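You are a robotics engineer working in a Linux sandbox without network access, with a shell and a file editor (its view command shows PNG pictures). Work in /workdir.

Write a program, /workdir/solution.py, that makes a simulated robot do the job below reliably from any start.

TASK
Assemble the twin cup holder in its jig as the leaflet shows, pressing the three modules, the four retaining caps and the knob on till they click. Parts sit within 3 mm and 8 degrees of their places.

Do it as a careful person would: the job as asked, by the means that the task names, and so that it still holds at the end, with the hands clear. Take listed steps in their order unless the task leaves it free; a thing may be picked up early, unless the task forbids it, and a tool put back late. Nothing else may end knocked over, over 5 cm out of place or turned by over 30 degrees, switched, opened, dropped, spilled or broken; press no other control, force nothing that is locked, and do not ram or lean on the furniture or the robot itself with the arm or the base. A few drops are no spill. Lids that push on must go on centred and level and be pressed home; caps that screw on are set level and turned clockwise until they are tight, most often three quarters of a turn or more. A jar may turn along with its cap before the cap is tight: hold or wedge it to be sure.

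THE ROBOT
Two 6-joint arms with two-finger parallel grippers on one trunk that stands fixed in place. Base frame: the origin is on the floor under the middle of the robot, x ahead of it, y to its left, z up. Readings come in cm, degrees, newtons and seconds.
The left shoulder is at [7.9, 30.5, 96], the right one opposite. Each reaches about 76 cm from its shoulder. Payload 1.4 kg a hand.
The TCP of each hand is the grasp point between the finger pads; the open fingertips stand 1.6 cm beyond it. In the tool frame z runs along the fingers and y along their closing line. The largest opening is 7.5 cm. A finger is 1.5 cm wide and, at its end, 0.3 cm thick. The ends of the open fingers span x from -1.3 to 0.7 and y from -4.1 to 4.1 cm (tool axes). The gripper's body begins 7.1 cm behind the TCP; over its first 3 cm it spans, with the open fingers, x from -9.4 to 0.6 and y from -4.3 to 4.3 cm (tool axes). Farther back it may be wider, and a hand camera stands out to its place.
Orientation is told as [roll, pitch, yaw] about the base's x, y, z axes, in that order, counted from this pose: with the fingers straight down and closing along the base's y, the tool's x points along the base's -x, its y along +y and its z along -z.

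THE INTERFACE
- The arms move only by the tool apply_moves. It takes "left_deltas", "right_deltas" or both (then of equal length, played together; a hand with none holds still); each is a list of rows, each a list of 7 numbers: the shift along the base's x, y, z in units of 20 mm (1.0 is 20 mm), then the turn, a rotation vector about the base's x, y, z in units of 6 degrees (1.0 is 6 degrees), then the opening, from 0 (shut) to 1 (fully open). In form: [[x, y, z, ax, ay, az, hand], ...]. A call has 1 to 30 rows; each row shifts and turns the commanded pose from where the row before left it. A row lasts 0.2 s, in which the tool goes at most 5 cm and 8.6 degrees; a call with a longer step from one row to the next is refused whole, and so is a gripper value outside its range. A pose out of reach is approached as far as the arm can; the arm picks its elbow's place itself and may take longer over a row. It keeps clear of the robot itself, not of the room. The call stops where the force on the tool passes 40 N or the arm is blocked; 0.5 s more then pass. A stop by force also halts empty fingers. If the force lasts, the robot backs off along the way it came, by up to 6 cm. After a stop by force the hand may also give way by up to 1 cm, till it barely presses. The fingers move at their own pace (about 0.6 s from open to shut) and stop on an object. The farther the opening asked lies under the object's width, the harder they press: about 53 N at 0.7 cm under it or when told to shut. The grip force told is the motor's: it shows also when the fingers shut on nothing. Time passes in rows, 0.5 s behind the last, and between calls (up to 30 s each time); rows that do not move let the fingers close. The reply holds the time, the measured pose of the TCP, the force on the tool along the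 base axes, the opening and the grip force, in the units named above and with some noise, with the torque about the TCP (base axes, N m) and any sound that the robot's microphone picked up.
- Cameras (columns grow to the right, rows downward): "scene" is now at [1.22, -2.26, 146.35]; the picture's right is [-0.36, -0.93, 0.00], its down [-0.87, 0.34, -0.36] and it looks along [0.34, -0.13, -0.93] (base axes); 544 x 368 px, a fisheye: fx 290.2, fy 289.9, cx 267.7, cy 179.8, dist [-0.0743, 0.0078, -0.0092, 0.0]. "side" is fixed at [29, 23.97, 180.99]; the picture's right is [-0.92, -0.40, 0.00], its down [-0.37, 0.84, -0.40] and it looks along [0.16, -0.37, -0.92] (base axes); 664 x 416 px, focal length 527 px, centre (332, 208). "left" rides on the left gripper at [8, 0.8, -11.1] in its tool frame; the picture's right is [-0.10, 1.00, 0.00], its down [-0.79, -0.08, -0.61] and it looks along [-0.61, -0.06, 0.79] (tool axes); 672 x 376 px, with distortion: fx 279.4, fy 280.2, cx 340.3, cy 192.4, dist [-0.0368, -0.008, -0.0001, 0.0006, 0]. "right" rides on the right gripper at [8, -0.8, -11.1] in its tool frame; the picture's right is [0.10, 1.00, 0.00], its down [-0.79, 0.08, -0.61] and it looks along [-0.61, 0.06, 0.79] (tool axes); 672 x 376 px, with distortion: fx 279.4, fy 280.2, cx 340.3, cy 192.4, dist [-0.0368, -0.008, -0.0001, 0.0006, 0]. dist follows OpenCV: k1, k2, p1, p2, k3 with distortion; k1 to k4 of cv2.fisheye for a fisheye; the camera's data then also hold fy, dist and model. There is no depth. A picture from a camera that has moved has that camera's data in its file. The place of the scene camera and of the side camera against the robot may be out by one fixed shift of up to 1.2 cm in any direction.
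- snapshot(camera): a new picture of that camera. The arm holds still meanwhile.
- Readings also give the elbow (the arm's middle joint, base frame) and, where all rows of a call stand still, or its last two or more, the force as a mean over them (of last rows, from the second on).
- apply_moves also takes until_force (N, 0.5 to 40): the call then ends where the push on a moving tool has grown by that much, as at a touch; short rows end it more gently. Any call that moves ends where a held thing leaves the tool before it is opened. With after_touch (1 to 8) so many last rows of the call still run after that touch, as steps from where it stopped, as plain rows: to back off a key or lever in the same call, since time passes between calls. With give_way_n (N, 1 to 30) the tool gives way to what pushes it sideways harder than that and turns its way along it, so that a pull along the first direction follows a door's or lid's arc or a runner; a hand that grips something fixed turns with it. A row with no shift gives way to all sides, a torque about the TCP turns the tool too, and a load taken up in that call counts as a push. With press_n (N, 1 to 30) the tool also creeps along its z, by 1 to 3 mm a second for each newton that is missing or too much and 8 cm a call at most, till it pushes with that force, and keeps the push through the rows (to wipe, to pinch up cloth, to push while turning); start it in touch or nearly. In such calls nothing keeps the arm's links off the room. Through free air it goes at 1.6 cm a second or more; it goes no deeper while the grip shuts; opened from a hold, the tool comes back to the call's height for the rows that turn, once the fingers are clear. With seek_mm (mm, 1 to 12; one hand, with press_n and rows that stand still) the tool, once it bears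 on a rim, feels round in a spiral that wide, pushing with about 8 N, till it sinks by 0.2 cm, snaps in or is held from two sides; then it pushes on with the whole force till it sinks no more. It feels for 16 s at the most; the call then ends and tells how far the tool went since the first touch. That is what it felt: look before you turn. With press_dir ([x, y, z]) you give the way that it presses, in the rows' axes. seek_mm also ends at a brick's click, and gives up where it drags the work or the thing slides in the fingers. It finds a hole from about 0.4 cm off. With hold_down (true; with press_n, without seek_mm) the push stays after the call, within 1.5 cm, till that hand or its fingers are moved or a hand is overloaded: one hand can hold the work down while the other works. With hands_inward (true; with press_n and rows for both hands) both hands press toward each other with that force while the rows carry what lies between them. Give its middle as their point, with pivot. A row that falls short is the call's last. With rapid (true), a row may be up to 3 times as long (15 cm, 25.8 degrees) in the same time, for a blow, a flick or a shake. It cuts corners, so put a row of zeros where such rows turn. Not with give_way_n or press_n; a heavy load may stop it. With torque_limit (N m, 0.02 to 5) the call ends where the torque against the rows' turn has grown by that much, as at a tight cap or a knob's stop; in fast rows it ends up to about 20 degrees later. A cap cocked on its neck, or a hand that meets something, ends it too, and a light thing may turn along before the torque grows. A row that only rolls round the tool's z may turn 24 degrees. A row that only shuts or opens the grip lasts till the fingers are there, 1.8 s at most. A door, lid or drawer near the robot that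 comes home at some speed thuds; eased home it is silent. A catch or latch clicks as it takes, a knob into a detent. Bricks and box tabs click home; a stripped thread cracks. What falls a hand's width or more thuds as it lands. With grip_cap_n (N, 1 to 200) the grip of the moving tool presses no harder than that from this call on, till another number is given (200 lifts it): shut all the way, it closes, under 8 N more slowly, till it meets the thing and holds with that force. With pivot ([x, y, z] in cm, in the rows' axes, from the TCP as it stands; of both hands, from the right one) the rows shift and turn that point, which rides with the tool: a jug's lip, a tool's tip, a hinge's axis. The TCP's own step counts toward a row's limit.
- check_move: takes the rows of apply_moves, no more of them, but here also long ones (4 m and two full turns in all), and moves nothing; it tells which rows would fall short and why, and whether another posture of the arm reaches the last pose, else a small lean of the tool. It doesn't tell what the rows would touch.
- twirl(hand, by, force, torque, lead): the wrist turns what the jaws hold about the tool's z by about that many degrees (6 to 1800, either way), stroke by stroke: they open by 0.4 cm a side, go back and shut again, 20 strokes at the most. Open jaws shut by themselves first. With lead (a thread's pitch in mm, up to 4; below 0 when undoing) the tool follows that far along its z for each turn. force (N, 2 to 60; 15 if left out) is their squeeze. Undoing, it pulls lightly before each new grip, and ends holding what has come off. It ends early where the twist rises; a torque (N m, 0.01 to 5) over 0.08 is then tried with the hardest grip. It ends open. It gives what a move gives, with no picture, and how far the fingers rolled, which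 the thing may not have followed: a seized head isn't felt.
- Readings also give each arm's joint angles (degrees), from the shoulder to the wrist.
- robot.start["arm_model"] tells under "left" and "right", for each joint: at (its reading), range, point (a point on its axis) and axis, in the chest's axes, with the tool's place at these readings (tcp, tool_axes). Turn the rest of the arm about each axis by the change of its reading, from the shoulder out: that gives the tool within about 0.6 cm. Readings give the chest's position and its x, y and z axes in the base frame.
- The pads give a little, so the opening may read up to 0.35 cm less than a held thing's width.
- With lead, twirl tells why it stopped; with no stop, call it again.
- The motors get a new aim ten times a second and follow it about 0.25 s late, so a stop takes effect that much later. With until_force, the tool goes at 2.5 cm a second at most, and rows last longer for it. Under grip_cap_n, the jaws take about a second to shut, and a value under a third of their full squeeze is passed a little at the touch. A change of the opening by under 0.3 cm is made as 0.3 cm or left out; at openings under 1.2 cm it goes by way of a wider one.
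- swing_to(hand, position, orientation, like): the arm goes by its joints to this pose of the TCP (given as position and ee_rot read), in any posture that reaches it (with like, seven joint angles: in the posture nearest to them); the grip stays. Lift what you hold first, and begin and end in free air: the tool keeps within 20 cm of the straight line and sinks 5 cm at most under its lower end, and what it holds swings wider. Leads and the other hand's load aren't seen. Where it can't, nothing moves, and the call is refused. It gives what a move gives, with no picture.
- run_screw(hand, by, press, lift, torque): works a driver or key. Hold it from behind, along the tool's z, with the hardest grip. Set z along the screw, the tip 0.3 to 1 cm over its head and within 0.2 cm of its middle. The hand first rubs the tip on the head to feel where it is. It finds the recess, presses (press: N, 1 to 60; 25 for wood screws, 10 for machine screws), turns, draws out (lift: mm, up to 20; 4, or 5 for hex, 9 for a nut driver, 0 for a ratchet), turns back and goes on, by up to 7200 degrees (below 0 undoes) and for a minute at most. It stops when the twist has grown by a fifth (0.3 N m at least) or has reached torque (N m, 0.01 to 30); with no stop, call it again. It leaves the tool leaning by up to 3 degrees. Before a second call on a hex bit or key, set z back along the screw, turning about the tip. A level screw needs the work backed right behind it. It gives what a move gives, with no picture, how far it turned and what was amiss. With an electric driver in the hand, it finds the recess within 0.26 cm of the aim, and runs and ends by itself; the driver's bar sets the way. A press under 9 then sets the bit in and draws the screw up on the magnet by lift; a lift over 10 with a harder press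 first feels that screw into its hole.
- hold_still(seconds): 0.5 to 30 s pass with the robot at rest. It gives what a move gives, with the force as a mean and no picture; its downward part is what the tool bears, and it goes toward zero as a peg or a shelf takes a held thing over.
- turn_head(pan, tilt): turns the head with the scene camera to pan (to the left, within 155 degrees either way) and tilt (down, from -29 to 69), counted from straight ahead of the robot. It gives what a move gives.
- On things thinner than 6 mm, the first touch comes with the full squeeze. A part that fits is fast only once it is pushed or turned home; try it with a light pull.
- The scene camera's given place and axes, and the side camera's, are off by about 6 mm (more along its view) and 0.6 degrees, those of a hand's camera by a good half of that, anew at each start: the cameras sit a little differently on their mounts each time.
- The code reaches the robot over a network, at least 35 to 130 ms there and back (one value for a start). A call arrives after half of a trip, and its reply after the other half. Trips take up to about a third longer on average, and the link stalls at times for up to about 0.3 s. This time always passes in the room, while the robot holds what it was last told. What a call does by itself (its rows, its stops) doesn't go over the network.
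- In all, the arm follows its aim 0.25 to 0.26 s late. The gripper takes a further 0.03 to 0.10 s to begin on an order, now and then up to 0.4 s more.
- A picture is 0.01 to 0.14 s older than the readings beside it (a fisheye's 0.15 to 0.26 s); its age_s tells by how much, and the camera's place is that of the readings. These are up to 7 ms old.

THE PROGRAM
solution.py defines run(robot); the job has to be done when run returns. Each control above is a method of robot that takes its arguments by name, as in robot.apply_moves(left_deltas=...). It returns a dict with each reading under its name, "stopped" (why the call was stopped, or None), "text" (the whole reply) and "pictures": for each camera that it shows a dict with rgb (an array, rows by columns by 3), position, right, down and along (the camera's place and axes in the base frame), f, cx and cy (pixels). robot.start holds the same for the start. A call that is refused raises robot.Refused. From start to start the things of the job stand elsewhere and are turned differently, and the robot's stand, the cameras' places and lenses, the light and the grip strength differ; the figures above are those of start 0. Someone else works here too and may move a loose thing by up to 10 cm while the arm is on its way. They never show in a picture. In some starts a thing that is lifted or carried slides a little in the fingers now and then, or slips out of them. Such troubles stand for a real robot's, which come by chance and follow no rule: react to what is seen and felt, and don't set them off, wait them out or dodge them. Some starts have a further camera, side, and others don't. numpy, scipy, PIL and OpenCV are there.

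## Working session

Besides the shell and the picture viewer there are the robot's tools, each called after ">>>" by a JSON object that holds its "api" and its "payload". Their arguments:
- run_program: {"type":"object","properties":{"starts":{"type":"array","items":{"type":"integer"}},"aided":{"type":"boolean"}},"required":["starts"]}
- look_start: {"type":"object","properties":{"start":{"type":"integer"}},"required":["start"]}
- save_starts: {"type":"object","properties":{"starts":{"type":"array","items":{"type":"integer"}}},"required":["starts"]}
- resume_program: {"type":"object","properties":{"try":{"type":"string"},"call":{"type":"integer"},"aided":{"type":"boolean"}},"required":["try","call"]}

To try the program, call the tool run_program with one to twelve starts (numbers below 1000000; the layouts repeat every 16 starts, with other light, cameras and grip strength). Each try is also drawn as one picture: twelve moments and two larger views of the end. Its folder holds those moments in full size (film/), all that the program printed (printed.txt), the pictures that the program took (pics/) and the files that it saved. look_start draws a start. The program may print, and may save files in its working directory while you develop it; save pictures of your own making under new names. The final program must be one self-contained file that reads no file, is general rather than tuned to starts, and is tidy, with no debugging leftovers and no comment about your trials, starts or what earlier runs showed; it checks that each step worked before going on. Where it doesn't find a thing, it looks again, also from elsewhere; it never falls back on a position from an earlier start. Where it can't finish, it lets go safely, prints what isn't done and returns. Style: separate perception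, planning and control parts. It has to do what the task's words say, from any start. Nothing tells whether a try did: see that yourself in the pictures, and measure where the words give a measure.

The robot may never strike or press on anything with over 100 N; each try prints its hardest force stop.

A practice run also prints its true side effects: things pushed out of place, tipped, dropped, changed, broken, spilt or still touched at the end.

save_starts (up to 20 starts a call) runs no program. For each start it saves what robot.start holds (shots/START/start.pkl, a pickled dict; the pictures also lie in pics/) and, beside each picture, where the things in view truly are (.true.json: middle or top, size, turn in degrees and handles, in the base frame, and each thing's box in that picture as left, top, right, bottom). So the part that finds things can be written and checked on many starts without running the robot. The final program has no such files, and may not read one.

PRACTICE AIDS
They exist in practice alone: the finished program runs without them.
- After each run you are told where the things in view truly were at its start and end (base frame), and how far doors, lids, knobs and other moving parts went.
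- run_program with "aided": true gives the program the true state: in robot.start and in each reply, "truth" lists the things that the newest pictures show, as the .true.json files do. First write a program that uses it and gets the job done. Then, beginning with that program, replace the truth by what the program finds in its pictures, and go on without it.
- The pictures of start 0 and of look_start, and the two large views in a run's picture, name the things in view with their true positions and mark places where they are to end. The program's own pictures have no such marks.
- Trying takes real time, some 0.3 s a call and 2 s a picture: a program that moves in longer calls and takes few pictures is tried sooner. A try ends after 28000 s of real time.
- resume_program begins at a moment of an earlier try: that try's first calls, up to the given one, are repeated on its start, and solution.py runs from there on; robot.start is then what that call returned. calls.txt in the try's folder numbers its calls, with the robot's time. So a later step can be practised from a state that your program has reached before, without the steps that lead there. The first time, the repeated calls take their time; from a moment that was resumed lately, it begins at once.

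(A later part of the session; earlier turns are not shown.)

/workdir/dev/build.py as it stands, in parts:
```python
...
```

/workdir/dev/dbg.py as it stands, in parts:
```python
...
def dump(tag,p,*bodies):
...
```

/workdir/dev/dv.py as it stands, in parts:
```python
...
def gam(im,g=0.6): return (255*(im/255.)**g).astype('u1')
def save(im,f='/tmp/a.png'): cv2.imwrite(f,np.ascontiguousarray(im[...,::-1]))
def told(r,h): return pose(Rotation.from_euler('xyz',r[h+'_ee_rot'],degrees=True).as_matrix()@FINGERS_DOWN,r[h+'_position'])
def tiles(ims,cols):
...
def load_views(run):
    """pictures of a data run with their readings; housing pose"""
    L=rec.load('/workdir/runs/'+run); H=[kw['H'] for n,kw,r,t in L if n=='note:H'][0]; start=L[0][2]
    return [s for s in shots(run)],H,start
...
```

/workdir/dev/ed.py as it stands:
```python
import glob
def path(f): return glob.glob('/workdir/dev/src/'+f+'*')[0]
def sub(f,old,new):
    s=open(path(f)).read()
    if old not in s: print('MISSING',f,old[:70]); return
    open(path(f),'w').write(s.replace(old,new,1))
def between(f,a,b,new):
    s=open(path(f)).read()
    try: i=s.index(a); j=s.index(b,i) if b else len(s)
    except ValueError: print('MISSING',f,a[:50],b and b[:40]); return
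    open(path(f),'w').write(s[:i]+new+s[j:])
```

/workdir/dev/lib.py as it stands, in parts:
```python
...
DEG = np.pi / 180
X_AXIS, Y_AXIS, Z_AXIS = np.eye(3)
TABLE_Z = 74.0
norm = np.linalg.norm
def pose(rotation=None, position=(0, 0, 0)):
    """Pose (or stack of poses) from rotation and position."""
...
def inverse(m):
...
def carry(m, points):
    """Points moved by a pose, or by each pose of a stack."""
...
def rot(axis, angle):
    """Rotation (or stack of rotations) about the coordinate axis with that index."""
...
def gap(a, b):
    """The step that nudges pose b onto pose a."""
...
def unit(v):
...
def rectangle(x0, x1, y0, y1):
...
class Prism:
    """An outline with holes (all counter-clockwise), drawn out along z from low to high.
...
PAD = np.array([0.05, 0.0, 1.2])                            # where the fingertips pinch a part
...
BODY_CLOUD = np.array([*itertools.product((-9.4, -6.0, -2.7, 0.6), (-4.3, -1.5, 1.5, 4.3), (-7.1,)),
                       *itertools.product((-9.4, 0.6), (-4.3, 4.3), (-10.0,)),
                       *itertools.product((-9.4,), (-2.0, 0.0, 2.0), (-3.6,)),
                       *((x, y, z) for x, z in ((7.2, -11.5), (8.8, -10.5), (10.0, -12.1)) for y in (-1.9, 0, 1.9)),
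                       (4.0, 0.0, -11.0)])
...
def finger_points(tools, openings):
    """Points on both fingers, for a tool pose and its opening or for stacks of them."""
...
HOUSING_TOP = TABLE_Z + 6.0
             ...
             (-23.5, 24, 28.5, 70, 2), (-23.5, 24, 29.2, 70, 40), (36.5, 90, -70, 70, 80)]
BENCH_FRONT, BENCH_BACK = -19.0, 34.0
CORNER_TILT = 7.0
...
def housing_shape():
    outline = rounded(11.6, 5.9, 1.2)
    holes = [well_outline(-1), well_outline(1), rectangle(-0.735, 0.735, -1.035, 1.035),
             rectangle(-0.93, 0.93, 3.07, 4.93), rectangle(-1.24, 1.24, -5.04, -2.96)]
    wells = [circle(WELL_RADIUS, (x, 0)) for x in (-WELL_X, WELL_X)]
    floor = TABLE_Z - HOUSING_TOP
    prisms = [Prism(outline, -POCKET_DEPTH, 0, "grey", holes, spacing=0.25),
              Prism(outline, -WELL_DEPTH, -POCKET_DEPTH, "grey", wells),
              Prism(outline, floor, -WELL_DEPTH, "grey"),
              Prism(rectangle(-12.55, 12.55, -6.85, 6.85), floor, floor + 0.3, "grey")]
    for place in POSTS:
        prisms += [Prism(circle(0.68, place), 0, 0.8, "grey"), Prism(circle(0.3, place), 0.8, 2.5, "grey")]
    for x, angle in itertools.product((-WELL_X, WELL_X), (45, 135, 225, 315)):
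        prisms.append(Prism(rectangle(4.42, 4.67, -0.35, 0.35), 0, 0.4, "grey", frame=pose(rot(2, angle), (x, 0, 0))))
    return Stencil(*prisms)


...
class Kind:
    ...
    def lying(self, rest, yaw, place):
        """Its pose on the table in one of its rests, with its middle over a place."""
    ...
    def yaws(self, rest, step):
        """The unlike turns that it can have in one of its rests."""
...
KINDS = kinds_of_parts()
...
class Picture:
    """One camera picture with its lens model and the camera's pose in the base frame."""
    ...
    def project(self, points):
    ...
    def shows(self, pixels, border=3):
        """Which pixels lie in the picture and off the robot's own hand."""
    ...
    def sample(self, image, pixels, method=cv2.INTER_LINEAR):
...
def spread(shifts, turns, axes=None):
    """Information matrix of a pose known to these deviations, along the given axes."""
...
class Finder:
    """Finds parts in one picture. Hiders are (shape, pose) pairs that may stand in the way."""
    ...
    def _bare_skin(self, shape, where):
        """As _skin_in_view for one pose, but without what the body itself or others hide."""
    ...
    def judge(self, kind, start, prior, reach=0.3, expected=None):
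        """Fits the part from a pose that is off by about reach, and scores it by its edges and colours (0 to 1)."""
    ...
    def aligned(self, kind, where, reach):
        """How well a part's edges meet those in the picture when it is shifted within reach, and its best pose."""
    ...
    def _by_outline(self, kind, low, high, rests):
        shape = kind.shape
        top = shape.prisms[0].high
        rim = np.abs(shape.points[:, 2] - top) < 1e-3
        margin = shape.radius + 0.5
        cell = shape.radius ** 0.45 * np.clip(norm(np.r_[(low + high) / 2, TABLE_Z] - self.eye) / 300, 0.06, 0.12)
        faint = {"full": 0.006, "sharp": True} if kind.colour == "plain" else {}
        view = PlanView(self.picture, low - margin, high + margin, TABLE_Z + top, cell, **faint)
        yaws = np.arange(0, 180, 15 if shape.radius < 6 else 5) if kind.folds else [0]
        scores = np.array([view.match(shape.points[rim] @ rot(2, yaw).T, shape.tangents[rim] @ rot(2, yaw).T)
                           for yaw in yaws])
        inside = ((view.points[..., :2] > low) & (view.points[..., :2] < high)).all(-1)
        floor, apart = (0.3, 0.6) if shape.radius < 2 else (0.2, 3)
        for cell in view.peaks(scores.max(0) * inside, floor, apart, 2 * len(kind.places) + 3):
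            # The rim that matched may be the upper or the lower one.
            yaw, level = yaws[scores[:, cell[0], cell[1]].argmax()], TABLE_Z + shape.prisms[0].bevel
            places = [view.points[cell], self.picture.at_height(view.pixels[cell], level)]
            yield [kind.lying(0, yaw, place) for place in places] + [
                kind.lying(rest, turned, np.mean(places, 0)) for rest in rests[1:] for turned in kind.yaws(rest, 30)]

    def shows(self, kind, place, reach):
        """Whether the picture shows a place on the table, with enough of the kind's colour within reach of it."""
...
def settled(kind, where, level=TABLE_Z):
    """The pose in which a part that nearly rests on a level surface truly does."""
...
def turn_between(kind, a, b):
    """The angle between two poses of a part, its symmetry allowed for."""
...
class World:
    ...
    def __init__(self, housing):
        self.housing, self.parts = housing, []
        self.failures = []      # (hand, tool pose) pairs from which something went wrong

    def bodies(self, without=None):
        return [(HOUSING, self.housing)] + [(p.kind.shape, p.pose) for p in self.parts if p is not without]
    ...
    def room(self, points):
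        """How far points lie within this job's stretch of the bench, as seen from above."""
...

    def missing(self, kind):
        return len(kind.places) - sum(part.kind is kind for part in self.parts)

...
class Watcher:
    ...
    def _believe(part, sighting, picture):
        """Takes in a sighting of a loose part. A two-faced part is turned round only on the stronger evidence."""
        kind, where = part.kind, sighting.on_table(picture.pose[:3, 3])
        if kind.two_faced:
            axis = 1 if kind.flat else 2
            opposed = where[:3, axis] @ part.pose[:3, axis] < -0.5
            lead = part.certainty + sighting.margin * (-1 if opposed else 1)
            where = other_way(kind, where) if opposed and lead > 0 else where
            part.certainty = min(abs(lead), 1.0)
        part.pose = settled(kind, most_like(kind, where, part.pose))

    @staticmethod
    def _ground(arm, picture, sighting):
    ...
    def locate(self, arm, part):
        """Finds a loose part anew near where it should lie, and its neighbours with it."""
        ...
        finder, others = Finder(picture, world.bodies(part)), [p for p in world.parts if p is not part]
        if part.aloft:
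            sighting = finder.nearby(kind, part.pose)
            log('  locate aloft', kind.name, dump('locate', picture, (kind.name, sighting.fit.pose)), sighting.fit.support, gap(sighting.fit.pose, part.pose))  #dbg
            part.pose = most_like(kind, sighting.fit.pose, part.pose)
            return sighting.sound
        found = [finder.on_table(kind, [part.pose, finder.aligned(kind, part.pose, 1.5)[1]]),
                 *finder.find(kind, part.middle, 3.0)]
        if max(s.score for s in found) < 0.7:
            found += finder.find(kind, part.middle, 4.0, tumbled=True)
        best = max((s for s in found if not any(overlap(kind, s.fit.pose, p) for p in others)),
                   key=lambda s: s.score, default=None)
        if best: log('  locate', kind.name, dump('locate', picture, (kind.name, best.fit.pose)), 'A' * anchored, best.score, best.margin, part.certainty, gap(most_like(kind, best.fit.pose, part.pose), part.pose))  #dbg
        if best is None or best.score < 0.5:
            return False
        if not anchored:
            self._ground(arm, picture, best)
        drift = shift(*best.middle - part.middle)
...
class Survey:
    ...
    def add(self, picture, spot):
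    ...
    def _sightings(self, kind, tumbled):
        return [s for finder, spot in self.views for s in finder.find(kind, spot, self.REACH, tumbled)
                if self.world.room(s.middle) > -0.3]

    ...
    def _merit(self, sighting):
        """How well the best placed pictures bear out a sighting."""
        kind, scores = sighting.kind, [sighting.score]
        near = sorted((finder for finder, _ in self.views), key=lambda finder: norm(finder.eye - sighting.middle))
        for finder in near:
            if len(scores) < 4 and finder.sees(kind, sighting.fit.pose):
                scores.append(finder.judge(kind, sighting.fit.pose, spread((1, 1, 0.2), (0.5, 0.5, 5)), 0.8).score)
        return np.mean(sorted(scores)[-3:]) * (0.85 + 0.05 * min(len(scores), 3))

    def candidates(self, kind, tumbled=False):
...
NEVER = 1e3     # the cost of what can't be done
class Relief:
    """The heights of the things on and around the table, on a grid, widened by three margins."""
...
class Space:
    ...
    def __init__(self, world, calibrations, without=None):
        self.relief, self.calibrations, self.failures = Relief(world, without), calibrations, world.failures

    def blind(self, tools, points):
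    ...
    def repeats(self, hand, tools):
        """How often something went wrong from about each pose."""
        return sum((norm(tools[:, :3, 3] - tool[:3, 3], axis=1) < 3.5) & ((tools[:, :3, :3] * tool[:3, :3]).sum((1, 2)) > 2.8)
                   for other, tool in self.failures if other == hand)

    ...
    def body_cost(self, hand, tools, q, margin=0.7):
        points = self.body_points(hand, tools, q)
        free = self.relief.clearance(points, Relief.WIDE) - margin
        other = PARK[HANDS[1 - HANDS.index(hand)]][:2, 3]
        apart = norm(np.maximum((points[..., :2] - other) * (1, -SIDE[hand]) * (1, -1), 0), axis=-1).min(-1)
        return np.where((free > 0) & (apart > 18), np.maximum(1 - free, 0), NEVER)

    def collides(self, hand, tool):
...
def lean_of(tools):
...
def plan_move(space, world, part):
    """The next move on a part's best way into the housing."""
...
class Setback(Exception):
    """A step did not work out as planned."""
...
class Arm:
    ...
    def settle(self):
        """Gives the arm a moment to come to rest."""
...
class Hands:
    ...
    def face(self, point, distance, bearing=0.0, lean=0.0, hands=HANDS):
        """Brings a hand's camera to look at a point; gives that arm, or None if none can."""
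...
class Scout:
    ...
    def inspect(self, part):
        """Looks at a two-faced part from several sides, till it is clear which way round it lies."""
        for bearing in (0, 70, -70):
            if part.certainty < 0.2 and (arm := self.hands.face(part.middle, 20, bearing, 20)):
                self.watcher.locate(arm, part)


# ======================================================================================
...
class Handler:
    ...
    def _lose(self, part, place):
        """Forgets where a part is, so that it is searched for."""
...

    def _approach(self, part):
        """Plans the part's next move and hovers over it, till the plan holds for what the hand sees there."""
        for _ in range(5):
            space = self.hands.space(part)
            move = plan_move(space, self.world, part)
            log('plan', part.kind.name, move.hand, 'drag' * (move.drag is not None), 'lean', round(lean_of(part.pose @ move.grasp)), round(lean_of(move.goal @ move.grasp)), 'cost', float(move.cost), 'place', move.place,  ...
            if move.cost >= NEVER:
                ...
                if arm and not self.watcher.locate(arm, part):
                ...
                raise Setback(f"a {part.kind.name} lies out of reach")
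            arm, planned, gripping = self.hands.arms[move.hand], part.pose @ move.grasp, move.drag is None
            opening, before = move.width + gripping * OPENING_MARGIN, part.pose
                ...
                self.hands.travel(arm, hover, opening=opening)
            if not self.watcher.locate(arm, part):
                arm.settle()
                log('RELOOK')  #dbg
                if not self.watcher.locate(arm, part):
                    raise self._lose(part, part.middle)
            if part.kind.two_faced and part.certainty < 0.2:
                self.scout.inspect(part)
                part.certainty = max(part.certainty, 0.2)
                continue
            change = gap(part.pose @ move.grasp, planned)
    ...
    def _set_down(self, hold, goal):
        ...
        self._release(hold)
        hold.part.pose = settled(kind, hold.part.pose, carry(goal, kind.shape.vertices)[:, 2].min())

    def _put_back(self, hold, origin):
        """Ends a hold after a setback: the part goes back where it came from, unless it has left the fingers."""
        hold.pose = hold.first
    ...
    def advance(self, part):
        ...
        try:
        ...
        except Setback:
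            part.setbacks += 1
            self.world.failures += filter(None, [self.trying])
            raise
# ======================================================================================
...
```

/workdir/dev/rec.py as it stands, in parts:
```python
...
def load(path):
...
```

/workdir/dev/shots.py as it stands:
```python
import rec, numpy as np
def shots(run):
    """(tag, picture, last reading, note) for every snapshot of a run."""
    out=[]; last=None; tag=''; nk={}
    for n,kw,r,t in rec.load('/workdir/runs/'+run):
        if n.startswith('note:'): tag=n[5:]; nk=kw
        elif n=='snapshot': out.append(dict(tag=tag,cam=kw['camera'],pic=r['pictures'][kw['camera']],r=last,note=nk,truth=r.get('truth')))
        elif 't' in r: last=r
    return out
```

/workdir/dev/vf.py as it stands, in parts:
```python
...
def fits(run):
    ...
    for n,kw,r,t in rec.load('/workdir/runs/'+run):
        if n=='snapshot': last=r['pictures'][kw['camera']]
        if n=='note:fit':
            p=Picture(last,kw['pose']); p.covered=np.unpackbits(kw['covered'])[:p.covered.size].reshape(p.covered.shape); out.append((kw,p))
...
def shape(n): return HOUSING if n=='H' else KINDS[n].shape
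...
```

View /tmp/a.png

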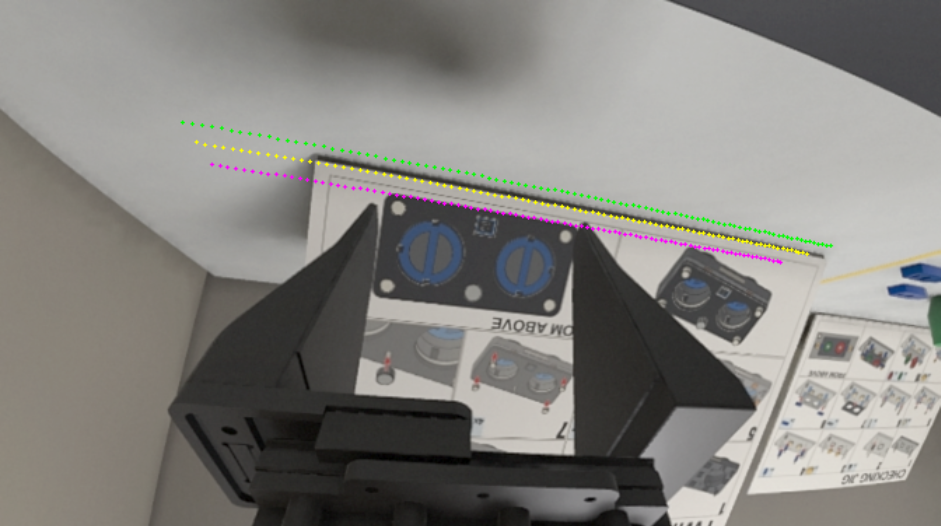

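```bash
cd /workdir/dev; ls ../shots | tr '\n' ' '; python - <<'EOF'
from dv import *
import glob,os
import vf
ims=[]
runs=sorted(glob.glob('/workdir/runs/022_*'))+['/workdir/runs/020_start%d'%s for s in (17,18,19,20,22,25)]
for d in runs:
    if not os.path.exists(d): continue
    run=d.split('/')[-1]; L=rec.load(d); H=[kw['H'] for n,kw,r,t in L if n=='note:H'][0]
    best=None; last=None
    for n,kw,r,t in L[:260]:
        if n=='snapshot': last=r['pictures'][kw['camera']]
        if n=='note:fit' and kw['what']=='anchor':
            p=Picture(last,H@inverse(kw['bodies'][0][1])@kw['pose']); p.covered=np.unpackbits(kw['covered'])[:p.covered.size].reshape(p.covered.shape)
            if norm(gap(kw['bodies'][0][1],H)[:3])>.8: continue
            sc=p.shows(p.project(carry(H,np.c_[np.arange(-24,24,1.),np.full(48,27),np.full(48,-6.)]))).sum()*(p.pose[2,3]-74)
            if best is None or sc>best[0]: best=(sc,p)
    p=best[1]; xs=np.arange(-30,30,.12); ys=np.arange(34,18,-.12)
    P=carry(H,np.stack(np.broadcast_arrays(xs[None],ys[:,None],-6.),-1).reshape(-1,3)).reshape(len(ys),len(xs),3)
    im=gam(p.sample(p.rgb,p.project(P)),.7).copy()
    for y,c in ((24,(0,255,0)),(26,(255,255,0)),(28.5,(255,0,255))): im[int((34-y)/.12),::4]=c
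    cv2.putText(im,run+f' h{p.pose[2,3]-74:.0f}',(3,125),0,.42,(255,0,0),1); ims.append(im)
save(tiles(ims,2))
EOF
```

```text
0 1 10 11 12 13 14 15 2 3 4 5 6 7 8 9 
```

View /tmp/a.png

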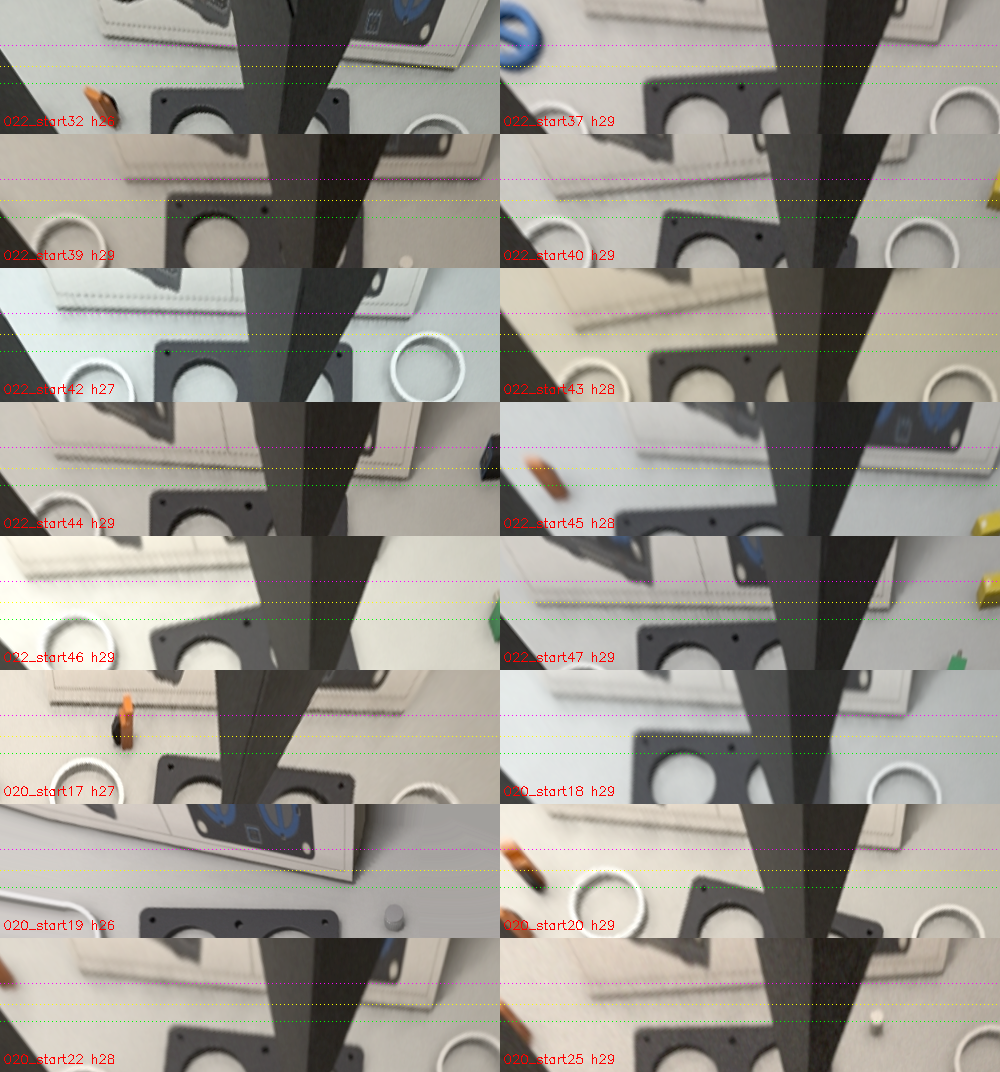

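```bash
cd /workdir/dev; python - <<'EOF'
from dv import *
ims=[]
for run in ('022_start47','022_start32'):
    L=rec.load('/workdir/runs/'+run); H=[kw['H'] for n,kw,r,t in L if n=='note:H'][0]; st=L[0][2]
    for cam in ('scene',):
        p=Picture(st['pictures'][cam]); im=gam(p.rgb,.7).copy(); ims.append(cv2.resize(im,None,fx=1.8,fy=1.8,interpolation=cv2.INTER_CUBIC)[:480])
save(np.vstack(ims))
EOF
```

```text
(no output)
```

View /tmp/a.png

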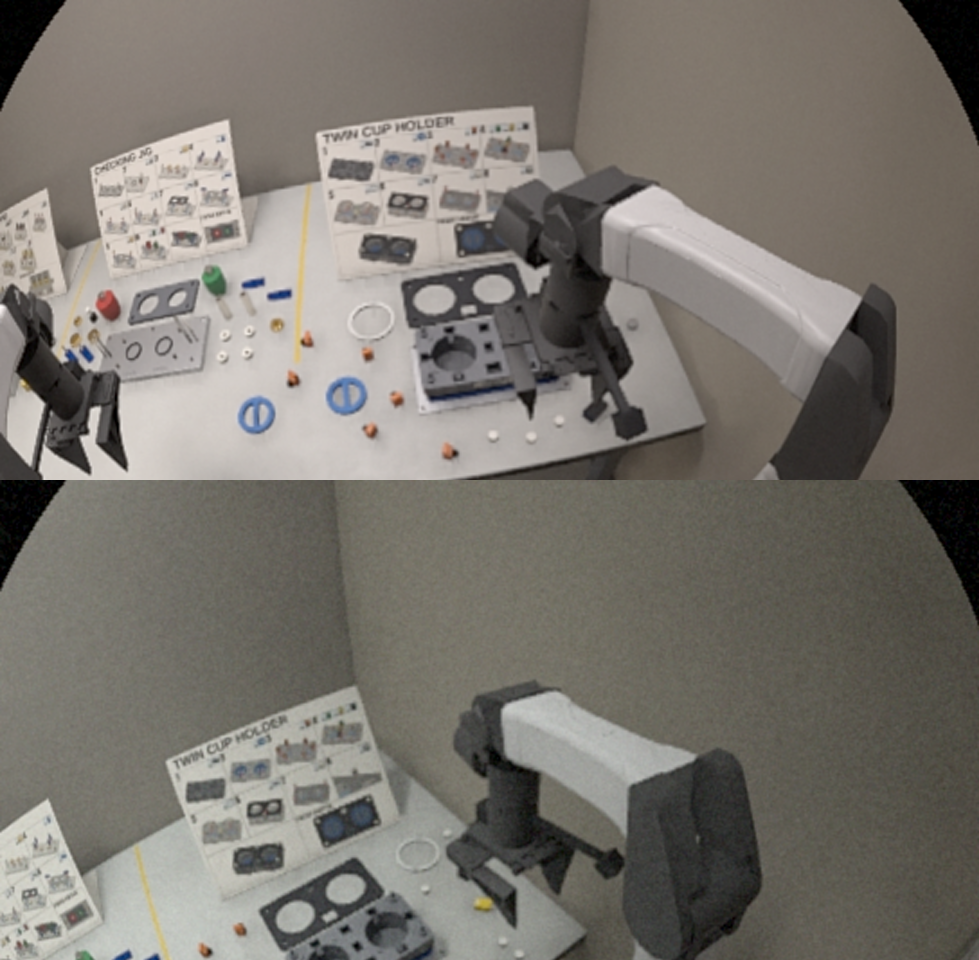

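```bash
cd /workdir/dev; python - <<'EOF'
from dv import *
from scipy.optimize import least_squares
def solve(run,px):
    L=rec.load('/workdir/runs/'+run); H=[kw['H'] for n,kw,r,t in L if n=='note:H'][0]; p=Picture(L[0][2]['pictures']['scene'])
    def corners(v):
        x,y,yaw,w,h,lean=v; R=rot(2,yaw); up=R@np.array([0,np.sin(lean*DEG),np.cos(lean*DEG)]); c=np.array([x,y,-6.]); e=R@X_AXIS*w/2
        return carry(H,np.array([c-e+up*h,c+e+up*h,c-e,c+e]))
    ok=[i for i,q in enumerate(px) if q]
    r=least_squares(lambda v:(p.project(corners(v))[ok]-np.array([px[i] for i in ok])/1.8).ravel(),[0,28,0,42,30,20]); print(run,r.x,r.cost)
solve('022_start47',[(317,132),(533,107),(339,280),None])
solve('022_start32',[(166,756-480),(356,687-480),(222,897-480),(400,817-480)])
# foot lines read from the plan views: (x0,y0,x1,y1)
def X(px): return -30+px*.12
def Y(py): return 34-py*.12
feet={'022_start32':(102,37,457,70),'022_start37':(85,15,440,42),'022_start39':(125,47,482,45),'022_start40':(60,65,405,27),'022_start42':(57,42,412,51),'022_start43':(77,62,430,5),'022_start44':(55,56,410,76),'022_start45':(137,53,492,76),'022_start46':(25,42,380,27),'022_start47':(35,71,390,75),
'020_start17':(50,36,405,43),'020_start18':(50,20,407,45),'020_start19':(0,10,352,78),'020_start20':(50,12,400,45),'020_start22':(80,38,432,70),'020_start25':(92,58,445,35)}
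for run,(a,b,c,d) in feet.items():
    L=rec.load('/workdir/runs/'+run); H=[kw['H'] for n,kw,r,t in L if n=='note:H'][0]
    A,B=np.array([X(a),Y(b),-6]),np.array([X(c),Y(d),-6]); e=unit(B-A); back=np.cross(Z_AXIS,e); lean=22*DEG; nrm=-back*np.cos(lean)+Z_AXIS*np.sin(lean); best=(99,)
    for n,kw,r,t in L:
        if n!='apply_moves' or 't' not in r: continue
        h='left' if 'left_deltas' in kw else 'right'; T=told(r,h)
        P=carry(inverse(H),np.vstack([finger_points(T,np.array(r[h+'_width'])),carry(T,BODY_CLOUD)]))-A
        ins=(P@e>0)&(P@e<norm(B-A))
        if ins.any():
            dd=(P@nrm)[ins]; 
            if dd.min()<best[0]: best=(round(dd.min(),1),r['t'],h,P[ins][dd.argmin()]+A)
    print(run,f'{A[:2]} {B[:2]}',*best)
EOF
```

```text
022_start47 [-6.02 26.93  0.75 41.63 30.16 28.57] 2.200589215591237e-22
022_start32 [ 4.32 27.6  -5.91 42.19 29.85 31.91] 1.988876882829442
022_start32 [-17.76  29.56] [24.84 25.6 ] 2.7 1503.0 right [22.3  25.25 -0.26]
022_start37 [-19.8  32.2] [22.8  28.96] 8.4 1078.1 right [16.14 20.84 -4.93]
022_start39 [-15.    28.36] [27.84 28.6 ] 8.0 1232.8 right [17.7  20.3  -5.07]
022_start40 [-22.8  26.2] [18.6  30.76] 9.1 747.8 right [16.39 23.38  0.81]
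022_start42 [-23.16  28.96] [19.44 27.88] 8.6 1016.1 right [15.82 19.17 -4.82]
022_start43 [-20.76  26.56] [21.6 33.4] 10.4 1153.2 right [13.98 21.01 -5.51]
022_start44 [-23.4   27.28] [19.2  24.88] -0.4 779.5 right [16.62 28.27  0.89]
022_start45 [-13.56  27.64] [29.04 24.88] 5.5 717.9 right [28.58 20.09 -3.25]
022_start46 [-27.    28.96] [15.6  30.76] 8.1 1007.2 left [-24.99  20.54  -5.29]
022_start47 [-25.8   25.48] [16.8 25. ] -0.7 688.1 right [14.51 28.16 -0.13]
020_start17 [-24.    29.68] [18.6  28.84] 4.0 359.0 left [-15.09  26.42  -2.94]
020_start18 [-24.   31.6] [18.84 28.6 ] 8.1 1291.5 right [14.29 20.15 -6.14]
020_start19 [-30.   32.8] [12.24 24.64] 9.8 448.6 left [-28.68  22.9   -3.19]
020_start20 [-24.    32.56] [18.  28.6] 7.6 454.4 left [-22.13  25.98  -1.55]
020_start22 [-20.4   29.44] [21.84 25.6 ] 8.6 1212.5 right [21.   16.44 -5.78]
020_start25 [-18.96  27.04] [23.4 29.8] 5.4 1332.8 right [17.36 24.5  -3.83]
```

```bash
cd /workdir/dev; python calls.py 022_start47 680 700 | cut -c1-170; awk '$1>=676 && $1<=700' ../runs/022_start47/out.txt | grep -v trim | cut -c1-130; python calls.py 022_start44 775 785 | cut -c1-170;  awk '$1>=770 && $1<=790' ../runs/022_start44/out.txt | grep -v trim | cut -c1-130
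```

```text
682 apply r 5 [-0.1  1.3 -1.7 -0.   0.   0.7] [79.47, -42.13, 80.91] [-5.3, 86.1, 0.0, 40.1, -16.2, 122.4, 102.2] [-8.7, 0.1, 2.5] 7.46 
683 apply r 2 [ 0.3 -0.1  2.   1.7  0.7  1. ] [79.24, -42.04, 80.22] [-5.3, 86.0, 0.0, 40.2, -13.9, 122.1, 103.3] [-2.6, -0.3, -1.1] 7.46 
684 apply r 6 [-0.2  0.1 -0.1 -2.8 -0.7 -0.5] [79.36, -42.08, 80.74] [-5.3, 85.7, 0.0, 40.8, -15.8, 122.5, 102.1] [1.4, 0.0, -0.9] 7.46 
686 apply r 7 [-0.   0.4 -3.8  1.   0.4  1.2] [79.48, -42.0, 79.15] [-5.3, 89.5, 0.0, 37.1, -16.3, 122.1, 102.1] [-7.7, 0.4, 3.0] 7.46 
688 apply r 5 [-2.  -0.4 -5.7  0.3  8.2 -0.5] [79.52, -42.15, 78.48] [-5.4, 91.3, 0.0, 34.9, -16.1, 122.2, 102.1] [-8.2, -0.2, 6.6] 7.41 
690 apply r 5 [-0.5  1.7  3.2 -0.2 -2.9  0.1] [78.14, -41.18, 78.66] [-4.5, 85.2, 0.0, 48.6, -24.5, 123.3, 103.0] [8.2, -2.5, -0.7] 7.41 
691 apply r 5 [-1.4  1.  -0.  -1.1  0.8  0.5] [76.83, -40.21, 78.62] [-3.6, 81.2, 0.0, 57.3, -28.8, 124.0, 103.0] [7.5, -1.6, -0.4] 7.41 
693 apply r 5 [-1.3  1.   0.2  0.9 -0.8 -0.4] [75.57, -39.21, 78.63] [-2.5, 78.3, 0.0, 64.3, -32.9, 125.5, 103.7] [6.3, -0.9, 0.7] 7.41 
694 apply r 5 [-1.3  1.  -0.  -1.1  0.8  0.5] [74.3, -38.21, 78.61] [-1.5, 75.7, 0.0, 70.4, -36.3, 126.4, 103.5] [5.8, -1.6, 0.6] 7.41 
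696 apply r 5 [-1.2  0.9  0.2  0.9 -0.9 -0.4] [73.02, -37.27, 78.61] [-0.5, 73.2, 0.0, 76.2, -39.2, 127.1, 104.4] [5.1, -2.5, -0.5] 7.41 
697 apply r 3 [-0.7  0.5 -0.1 -1.   0.8  0.5] [72.41, -36.75, 78.59] [0.0, 72.1, 0.0, 78.7, -40.2, 127.6, 104.3] [5.6, -0.8, 0.5] 7.41 
698 apply r 1 [ 1.3 -1.1  2.5  1.1 -6.2 -1.5] [72.47, -36.89, 78.64] [-0.1, 72.1, 0.0, 78.5, -40.3, 127.7, 104.4] [-1.0, 0.4, 0.7] 7.43 
700 apply r 6 [-0.2 -0.1  5.1  0.1  0.3 -0.2] [72.42, -36.97, 82.44] [-0.2, 65.4, 0.0, 81.5, -35.9, 127.7, 104.5] [3.9, -0.1, -2.9] 7.46 
680   locate lamp #162  1.01 3.95 .28 [-.20 .17 -.27 -.84 -.13 -.20]
688  on False [.12 -.28 -.19 .03 .07 -.14]
690  dragged 1.00 [-1.17 .79 .15 .32 -1.22 -.45] [-6.83 5.86 -.00]
691  dragged 1.00 [-2.45 1.81 .12 .13 -.79 -.26] [-6.83 5.86 -.00]
693  dragged 1.00 [-3.64 2.87 .15 .18 -1.28 -.76] [-6.83 5.86 -.00]
694  dragged 1.00 [-4.86 3.89 .14 -.22 -1.05 -.59] [-6.83 5.86 -.00]
696  dragged 1.00 [-6.10 4.93 .16 .24 -1.21 -.50] [-6.83 5.86 -.00]
697  dragged 1.00 [-6.71 5.45 .14 .03 -.86 -.43] [-6.83 5.86 -.00]
775 apply r 5 [-0.1  0.5 -1.7 -1.2  1.5  0.6] [78.22, -43.49, 82.23] [-3.9, 84.6, 0.0, 40.0, -12.5, 134.0, 106.0] [-5.9, 0.1, 2.5] 7.5 
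776 apply r 2 [ 0.4 -0.1  2.5  3.3 -1.7  0.6] [78.15, -43.49, 81.91] [-4.1, 84.5, 0.0, 40.0, -10.9, 133.3, 107.7] [0.8, 0.0, -2.0] 7.5 
778 apply r 7 [-0.5  0.1 -4.3 -3.3  1.8 -0.6] [78.19, -43.46, 80.55] [-3.9, 87.5, 0.0, 38.0, -13.6, 134.0, 105.8] [-8.9, -0.1, 3.4] 7.5 
780 apply r 5 [-1.7 -0.2 -5.2  1.1  7.   0.7] [77.98, -43.61, 79.87] [-4.0, 88.0, 0.0, 38.4, -14.1, 134.0, 105.7] [-7.9, 1.1, 7.2] 7.46 
781 apply r 5 [-0.3  2.3  3.3  0.2 -3.3  0.1] [77.02, -42.18, 80.11] [-2.6, 83.8, 0.0, 47.7, -19.7, 135.6, 107.3] [8.8, -1.0, 0.2] 7.46 
783 apply r 5 [-1.1  1.2  0.1 -0.1 -0.1  0. ] [76.02, -40.87, 80.08] [-1.3, 80.5, 0.0, 54.8, -22.7, 136.7, 108.2] [7.0, -0.6, 0.4] 7.46 
784 apply r 5 [-1.1  1.3  0.1 -0.1 -0.1  0. ] [74.98, -39.55, 80.06] [0.0, 77.7, 0.0, 60.7, -25.3, 138.0, 108.9] [6.8, -2.7, 0.7] 7.46 
773   locate charger #183  .72 22.82 1.00 [-.01 .29 -.05 1.21 .86 1.30]
780  on False [-.21 -.25 -.15 -.16 .38 -.01]
781  dragged 1.00 [-1.13 1.08 .09 .15 -1.01 -.55] [-5.72 6.95 -.00]
783  dragged 1.00 [-2.15 2.41 .06 .31 -.93 -.49] [-5.72 6.95 -.00]
784  dragged 1.00 [-3.19 3.71 .06 .25 -.86 -.54] [-5.72 6.95 -.00]
786  dragged 1.00 [-4.32 5.03 .07 .26 -.88 -.47] [-5.72 6.95 -.00]
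788  dragged 1.00 [-5.43 6.40 .05 .14 -.98 -.50] [-5.72 6.95 -.00]
789  dragged 1.00 [-5.64 6.61 .02 -.02 -.55 -.43] [-5.72 6.95 -.00]
```

```bash
cd /workdir/dev; cat > studset.py <<'EOF'
from dv import *
import vf,glob,os
T=[];Fa=[]
for d in sorted(glob.glob('/workdir/runs/022_*'))+sorted(glob.glob('/workdir/runs/020_*')):
    for kw,p in vf.fits(d.split('/')[-1]):
        if kw['what']=='locate' and kw['bodies'][0][0] in('cap','knob'):
            n,w=kw['bodies'][0]; T.append((n,w,p.rgb,p.pose,np.packbits(p.covered),dict(p.__dict__,tone=None,rgb=None,covered=None)))
F=vf.fits('023_start47')
for i in (0,2,32,68,89,91,110,131,133,135,153):
    kw,p=F[i]; n,w=kw['bodies'][0]; (T if i<3 else Fa).append((n,w,p.rgb,p.pose,np.packbits(p.covered),dict(p.__dict__,tone=None,rgb=None,covered=None)))
pickle.dump((T,Fa),open('/tmp/studs.pkl','wb')); print(len(T),len(Fa))
EOF
python studset.py; cat > studfeat.py <<'EOF'
from dv import *
T,Fa=pickle.load(open('/tmp/studs.pkl','rb'))
def mk(e):
    n,w,rgb,po,cov,d=e; p=Picture.__new__(Picture); p.__dict__.update(d); p.rgb=rgb; p.tone=rgb.astype('f4'); p.covered=np.unpackbits(cov)[:376*672].reshape(376,672); return KINDS[n],w,p
def feats(K,w,p):
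    f=Finder(p); px,area,seen=f._bare_skin(K.shape,w); s=f.judge(K,w,spread(.1,1),.1)
    b=p.sample(f.brightness,px); t=p.sample(p.tone,px); wgt=area/area.sum()
    ch=(t-t.mean(1,keepdims=True))/(t.mean(1,keepdims=True)+30); ch-=wgt@ch
    return s.score,wgt@(seen==0),wgt@(seen==1),wgt@(b<.3),wgt@b,np.sqrt(wgt@(ch**2).sum(1))*10
if __name__=='__main__':
  for name in('cap','knob'):
    A=np.array([feats(*mk(e)) for e in T if e[0]==name]); A=A[A[:,0]>.5]; print(name,len(A)); print(np.percentile(A,[0,3,10,50,90,97,100],axis=0))
  print(np.array([feats(*mk(e)) for e in Fa]))
EOF
python studfeat.py
```

```text
96 9
cap 73
[[0.5  0.36 0.   0.   0.45 0.03]
 [0.56 0.5  0.   0.   0.52 0.04]
 [0.7  0.7  0.   0.   0.62 0.05]
 [0.81 0.93 0.07 0.   0.84 0.09]
 [0.9  1.   0.3  0.05 0.97 0.16]
 [0.92 1.   0.5  0.13 0.99 0.22]
 [0.94 1.   0.64 0.31 1.   0.36]]
knob 18
[[0.6  0.   0.   0.   0.4  0.04]
 [0.62 0.   0.   0.   0.4  0.05]
 [0.64 0.3  0.   0.   0.49 0.06]
 [0.72 0.97 0.03 0.   0.72 0.09]
 [0.85 1.   0.7  0.02 0.95 0.21]
 [0.86 1.   1.   0.08 0.96 0.23]
 [0.87 1.   1.   0.14 0.97 0.24]]
[[0.35 0.79 0.16 0.05 0.59 1.2 ]
 [0.3  0.9  0.1  0.03 0.84 0.21]
 [0.51 0.82 0.18 0.   0.6  0.22]
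 [0.38 0.93 0.07 0.   0.85 0.15]
 [0.37 0.12 0.83 0.08 0.43 0.76]
 [0.43 0.78 0.22 0.01 0.59 0.29]
 [0.43 0.87 0.13 0.   0.79 0.41]
 [0.46 0.32 0.68 0.03 0.45 0.35]
 [0.61 0.   1.   0.41 0.33 0.47]]
```

```bash
cd /workdir/dev; python - <<'EOF'
from ed import *
sub('47','''            yield [kind.lying(0, yaw, place) for place in places] + [
                kind.lying(rest, turned, np.mean(places, 0)) for rest in rests[1:] for turned in kind.yaws(rest, 30)]
''','''            tumbled = sorted((self.aligned(kind, kind.lying(rest, turned, np.mean(places, 0)), 0.8)
                              for rest in rests[1:] for turned in kind.yaws(rest, 22.5)), key=lambda o: -o[0])
            yield [kind.lying(0, yaw, place) for place in places] + [where for _, where in tumbled[:7]]
''')
sub('57','''            part.certainty = min(abs(lead), 1.0)
''','''            part.certainty = min(abs(lead), 1.0)
        elif kind.stud:
            part.certainty = 0.3 if sighting.score > 0.65 else part.certainty * (turn_between(kind, where, part.pose) < 45)
''')
sub('57','''        if max(s.score for s in found) < 0.7:
''','''        if kind.stud and part.certainty >= 0.2 and abs(part.pose[2, 2]) < 0.5:
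            found[0].score += 0.2       # seen from above, the flanks of one that lies on its side barely show
        if max(s.score for s in found) < 0.7:
''')
sub('55','''        self.failures = []      # (hand, tool pose) pairs from which something went wrong
''','''        self.failures = []      # (hand, tool pose) pairs from which something went wrong
        self.phantoms = []      # places where a part was thought to lie, but wasn't found
''')
sub('55','''    def missing(self, kind):''','''    def in_jig(self, point):
        return (np.abs(carry(inverse(self.housing), point)[:2]) < np.add(JIG_PLATE, 0.2)).all()

    def missing(self, kind):''')
sub('30','''Prism(rectangle(-12.55, 12.55, -6.85, 6.85), floor''','''Prism(rectangle(-JIG_PLATE[0], JIG_PLATE[0], -JIG_PLATE[1], JIG_PLATE[1]), floor''')
sub('30','''BENCH_FRONT, BENCH_BACK''','''JIG_PLATE = (12.55, 6.85)
BENCH_FRONT, BENCH_BACK''')
sub('58','''                if self.world.room(s.middle) > -0.3]''','''                if self.world.room(s.middle) > -0.3 and not self.world.in_jig(s.middle)]''')
sub('58','''        return np.mean(sorted(scores)[-3:]) * (0.85 + 0.05 * min(len(scores), 3))
''','''        merit = np.mean(sorted(scores)[-3:]) * (0.85 + 0.05 * min(len(scores), 3))
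        refuted = sum(norm(place - sighting.middle) < 2.0 for place in self.world.phantoms)
        return min(merit, 0.4 + (merit - 0.4) / 2 ** refuted)
''')
sub('58','''        """How well the best placed pictures bear out a sighting."""''','''        """How well the best placed pictures bear out a sighting; less, if one there came to nothing before."""''')
EOF
grep -n "_lose\|certainty" src/85_handle.py src/72_hands.py src/90_job.py
```

```text
src/85_handle.py:13:    def _lose(self, part, place):
src/85_handle.py:28:                    raise self._lose(part, part.middle)
src/85_handle.py:41:                    raise self._lose(part, part.middle)
src/85_handle.py:42:            if part.kind.two_faced and part.certainty < 0.2:
src/85_handle.py:44:                part.certainty = max(part.certainty, 0.2)
src/85_handle.py:92:                self._lose(other, other.middle)
src/85_handle.py:93:        self._lose(part, part.middle + 0.6 * move.drag)
src/85_handle.py:135:            self._lose(hold.part, carry(hold.now, hold.part.kind.shape.centre))
src/85_handle.py:171:            raise self._lose(part, part.middle)
src/72_hands.py:150:            if part.certainty < 0.2 and (arm := self.hands.face(part.middle, 20, bearing, 20)):
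```

```bash
cd /workdir/dev; python - <<'EOF'
from ed import *
between('85','    def _approach(self, part):','            arm, planned, gripping','''    def _doubt(self, part):
        """Gives up the sighting of a part, which may have been a false one."""
        self.world.phantoms.append(part.middle)
        return self._lose(part, part.middle)

    def _locate(self, arm, part):
        """Finds a part anew with an arm's camera, if need be in a second picture."""
        if not self.watcher.locate(arm, part):
            arm.settle()
            log('RELOOK')  #dbg
            if not self.watcher.locate(arm, part):
                raise self._doubt(part)

    def _plan(self, space, part):
        """The part's next move. If there is none, it looks whether the part truly lies as it was thought to."""
        move = plan_move(space, self.world, part)
        log('plan', part.kind.name, move.hand, 'drag' * (move.drag is not None), 'lean', round(lean_of(part.pose @ move.grasp)), round(lean_of(move.goal @ move.grasp)), 'cost', float(move.cost), 'place', move.place, move.release, 'pad', carry(move.grasp, PAD))  #dbg
        if move.cost < NEVER:
            return move
        if part.setbacks >= 3:
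            raise self._doubt(part)
        if arm := self.hands.face(part.middle, 20, (0, 60, -60)[part.setbacks]):
            self._locate(arm, part)
        raise Setback(f"a {part.kind.name} lies out of reach")

    def _approach(self, part):
        """Plans the part's next move and hovers over it, till the plan holds for what the hand sees there."""
        for _ in range(5):
            if part.kind.stud:
                self.scout.inspect(part)
            space = self.hands.space(part)
            move = self._plan(space, part)
''')
between('85','''            if not self.watcher.locate(arm, part):
                arm.settle()
                log('RELOOK')  #dbg
                if not self.watcher.locate(arm, part):
                    raise self._lose(part, part.middle)
''','            if part.kind.two_faced and part.certainty < 0.2:','''            self._locate(arm, part)
''')
sub('85','''                self.scout.inspect(part)
                part.certainty = max(part.certainty, 0.2)
''','''                self.scout.inspect(part)
''')
sub('72','''        """Looks at a two-faced part from several sides, till it is clear which way round it lies."""
''','''        """Looks at a part from several sides, till it is clear which way round it lies."""
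''')
sub('72','''                self.watcher.locate(arm, part)
''','''                self.watcher.locate(arm, part)
        part.certainty = max(part.certainty, 0.2)
''')
sub('85','''        hold.part.pose = settled(kind, hold.part.pose, carry(goal, kind.shape.vertices)[:, 2].min())
''','''        hold.part.pose = settled(kind, hold.part.pose, carry(goal, kind.shape.vertices)[:, 2].min())
        if kind.stud and goal[2, 2] < 0.99:     # it may roll
            hold.part.certainty = 0.0
''')
sub('85','''            part.setbacks += 1
''','''            part.setbacks += 1
            part.certainty *= not part.kind.stud
''')
# leaflet
sub('30','''JIG_PLATE =''','''LEAFLET_ZONE = (-30, 29, 24.7, 30)      # where it may stand: x from, x to, its foot's least y, and its lean
JIG_PLATE =''')
sub('60','''        self.relief, self.calibrations, self.failures = Relief(world, without), calibrations, world.failures
''','''        self.relief, self.calibrations, self.world = Relief(world, without), calibrations, world
''')
sub('60','for other, tool in self.failures if','for other, tool in self.world.failures if')
sub('60','''        return np.where((free > 0) & (apart > 18), np.maximum(1 - free, 0), NEVER)
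''','''        risk = np.maximum(1 - free, 0) + 1.5 * self.world.into_leaflet(points).max(-1)
        return np.where((free > 0) & (apart > 18), risk, NEVER)
''')
sub('55','''    def in_jig(self, point):''','''    def into_leaflet(self, points):
        """How far points reach into the space that the leaflet may take up."""
        left, right, foot, lean = LEAFLET_ZONE
        x, y, z = np.moveaxis(carry(inverse(self.housing), points), -1, 0)
        behind = y + 1.0 - foot - (z + HOUSING_TOP - TABLE_Z) * np.tan(lean * DEG)
        return np.maximum(np.min([behind, x - left, right - x], 0), 0)

    def in_jig(self, point):''')
EOF
python build.py; grep -n "space.failures\|\.failures" src/*.py | cut -c1-120; python sidecap.py; cat plan_test.py
```

```text
src/55_world.py:29:        self.failures = []      # (hand, tool pose) pairs from which something went wrong
src/60_clearance.py:58:                   for other, tool in self.world.failures if other == hand)
src/72_hands.py:47:            self.world.failures.append((hand, tool))
src/85_handle.py:110:        self.world.failures.append(self.trying)
src/85_handle.py:245:            self.world.failures += filter(None, [self.trying])
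5 [(np.float64(30.0), np.float64(0.46), np.float64(0.58), 73), (np.float64(225.0), np.float64(0.45), np.float64(0.56), 68), (np.float64(210.0), np.float64(0.44), np.float64(0.55), 69)] up 0.58 0.63 57 dn 0.26 find [(np.float64(0.46), np.float64(1.0))]
7 [(np.float64(30.0), np.float64(0.74), np.float64(0.74), 87), (np.float64(45.0), np.float64(0.72), np.float64(0.72), 86), (np.float64(60.0), np.float64(0.71), np.float64(0.71), 86)] up 0.34 0.41 66 dn 0.29 find [(np.float64(0.71), np.float64(0.0))]
9 [(np.float64(30.0), np.float64(0.71), np.float64(0.71), 86), (np.float64(45.0), np.float64(0.71), np.float64(0.71), 86), (np.float64(60.0), np.float64(0.7), np.float64(0.7), 87)] up 0.35 0.42 64 dn 0.27 find [(np.float64(0.71), np.float64(0.0))]
11 [(np.float64(330.0), np.float64(0.44), np.float64(0.54), 79), (np.float64(210.0), np.float64(0.43), np.float64(0.53), 77), (np.float64(300.0), np.float64(0.42), np.float64(0.52), 79)] up 0.46 0.5 60 dn 0.19 find [(np.float64(0.42), np.float64(-0.0))]
13 [(np.float64(315.0), np.float64(0.36), np.float64(0.46), 79), (np.float64(255.0), np.float64(0.36), np.float64(0.45), 77), (np.float64(240.0), np.float64(0.35), np.float64(0.44), 77)] up 0.43 0.47 60 dn 0.23 find [(np.float64(0.43), np.float64(1.0))]
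16 [(np.float64(210.0), np.float64(0.39), np.float64(0.49), 77), (np.float64(225.0), np.float64(0.39), np.float64(0.49), 77), (np.float64(195.0), np.float64(0.38), np.float64(0.48), 77)] up 0.34 0.4 60 dn 0.29 find [(np.float64(0.42), np.float64(1.0))]
18 [(np.float64(225.0), np.float64(0.45), np.float64(0.56), 77), (np.float64(210.0), np.float64(0.44), np.float64(0.55), 77), (np.float64(300.0), np.float64(0.38), np.float64(0.48), 79)] up 0.38 0.46 59 dn 0.26 find [(np.float64(0.48), np.float64(1.0))]
from dv import *
lay=pickle.load(open('lay.pkl','rb')); rng=np.random.default_rng(0)
def cals():
    out={}
    for h in HANDS:
        c=Calibration(h,Fit(camera_mount(h),1,1,np.eye(6))); c.values[9:15]=rng.normal(0,1,6)*[1,.6,.5,2.5,2,2]; out[h]=c
    return out
def world_of(st):
    H,P=lay[st]; H=H.copy(); H[2,3]=HOUSING_TOP; w=World(H)
    for k,c,yaw,size in P:
        K=KINDS[kind_of(k)]; w.parts.append(Part(K,K.lying(1 if K.module else 0,yaw,c)))
    return w
if __name__=='__main__':
  for st in map(int,sys.argv[1:]):
    w=world_of(st); C=cals(); t0=time.time(); line=[]
    for K in KINDS.values():
        while w.loose(K):
            p=min(w.loose(K),key=lambda p:norm(p.middle-w.housing[:3,3])); txt=''
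            for n in range(6):
                m=plan_move(Space(w,C,p),w,p)
                if m.cost>=NEVER or n==5: txt+=f' FAIL({p.pose[0,3]:.0f},{p.pose[1,3]:.0f})'; p.place=w.free_places(K)[0]; p.pose=w.housing@K.places[p.place]; break
                txt+=f' {"D"*(m.drag is not None)}{m.hand[0].upper()}{lean_of(p.pose@m.grasp):.0f}>{lean_of(m.goal@m.grasp):.0f}'+(f'[{m.cost:.0f}]' if n==0 else '')
                p.pose=m.goal
                if m.place is not None: p.place=m.place; txt+=f'^{m.release}' if m.release else ''; break
                p.pose=settled(K,m.goal)
            if txt.count('>')>1+K.module or 'FAIL' in txt or m.cost>10: line.append(K.name[:4]+txt)
    print(st,f'{time.time()-t0:.0f}s',' |'.join(line),flush=True)
```

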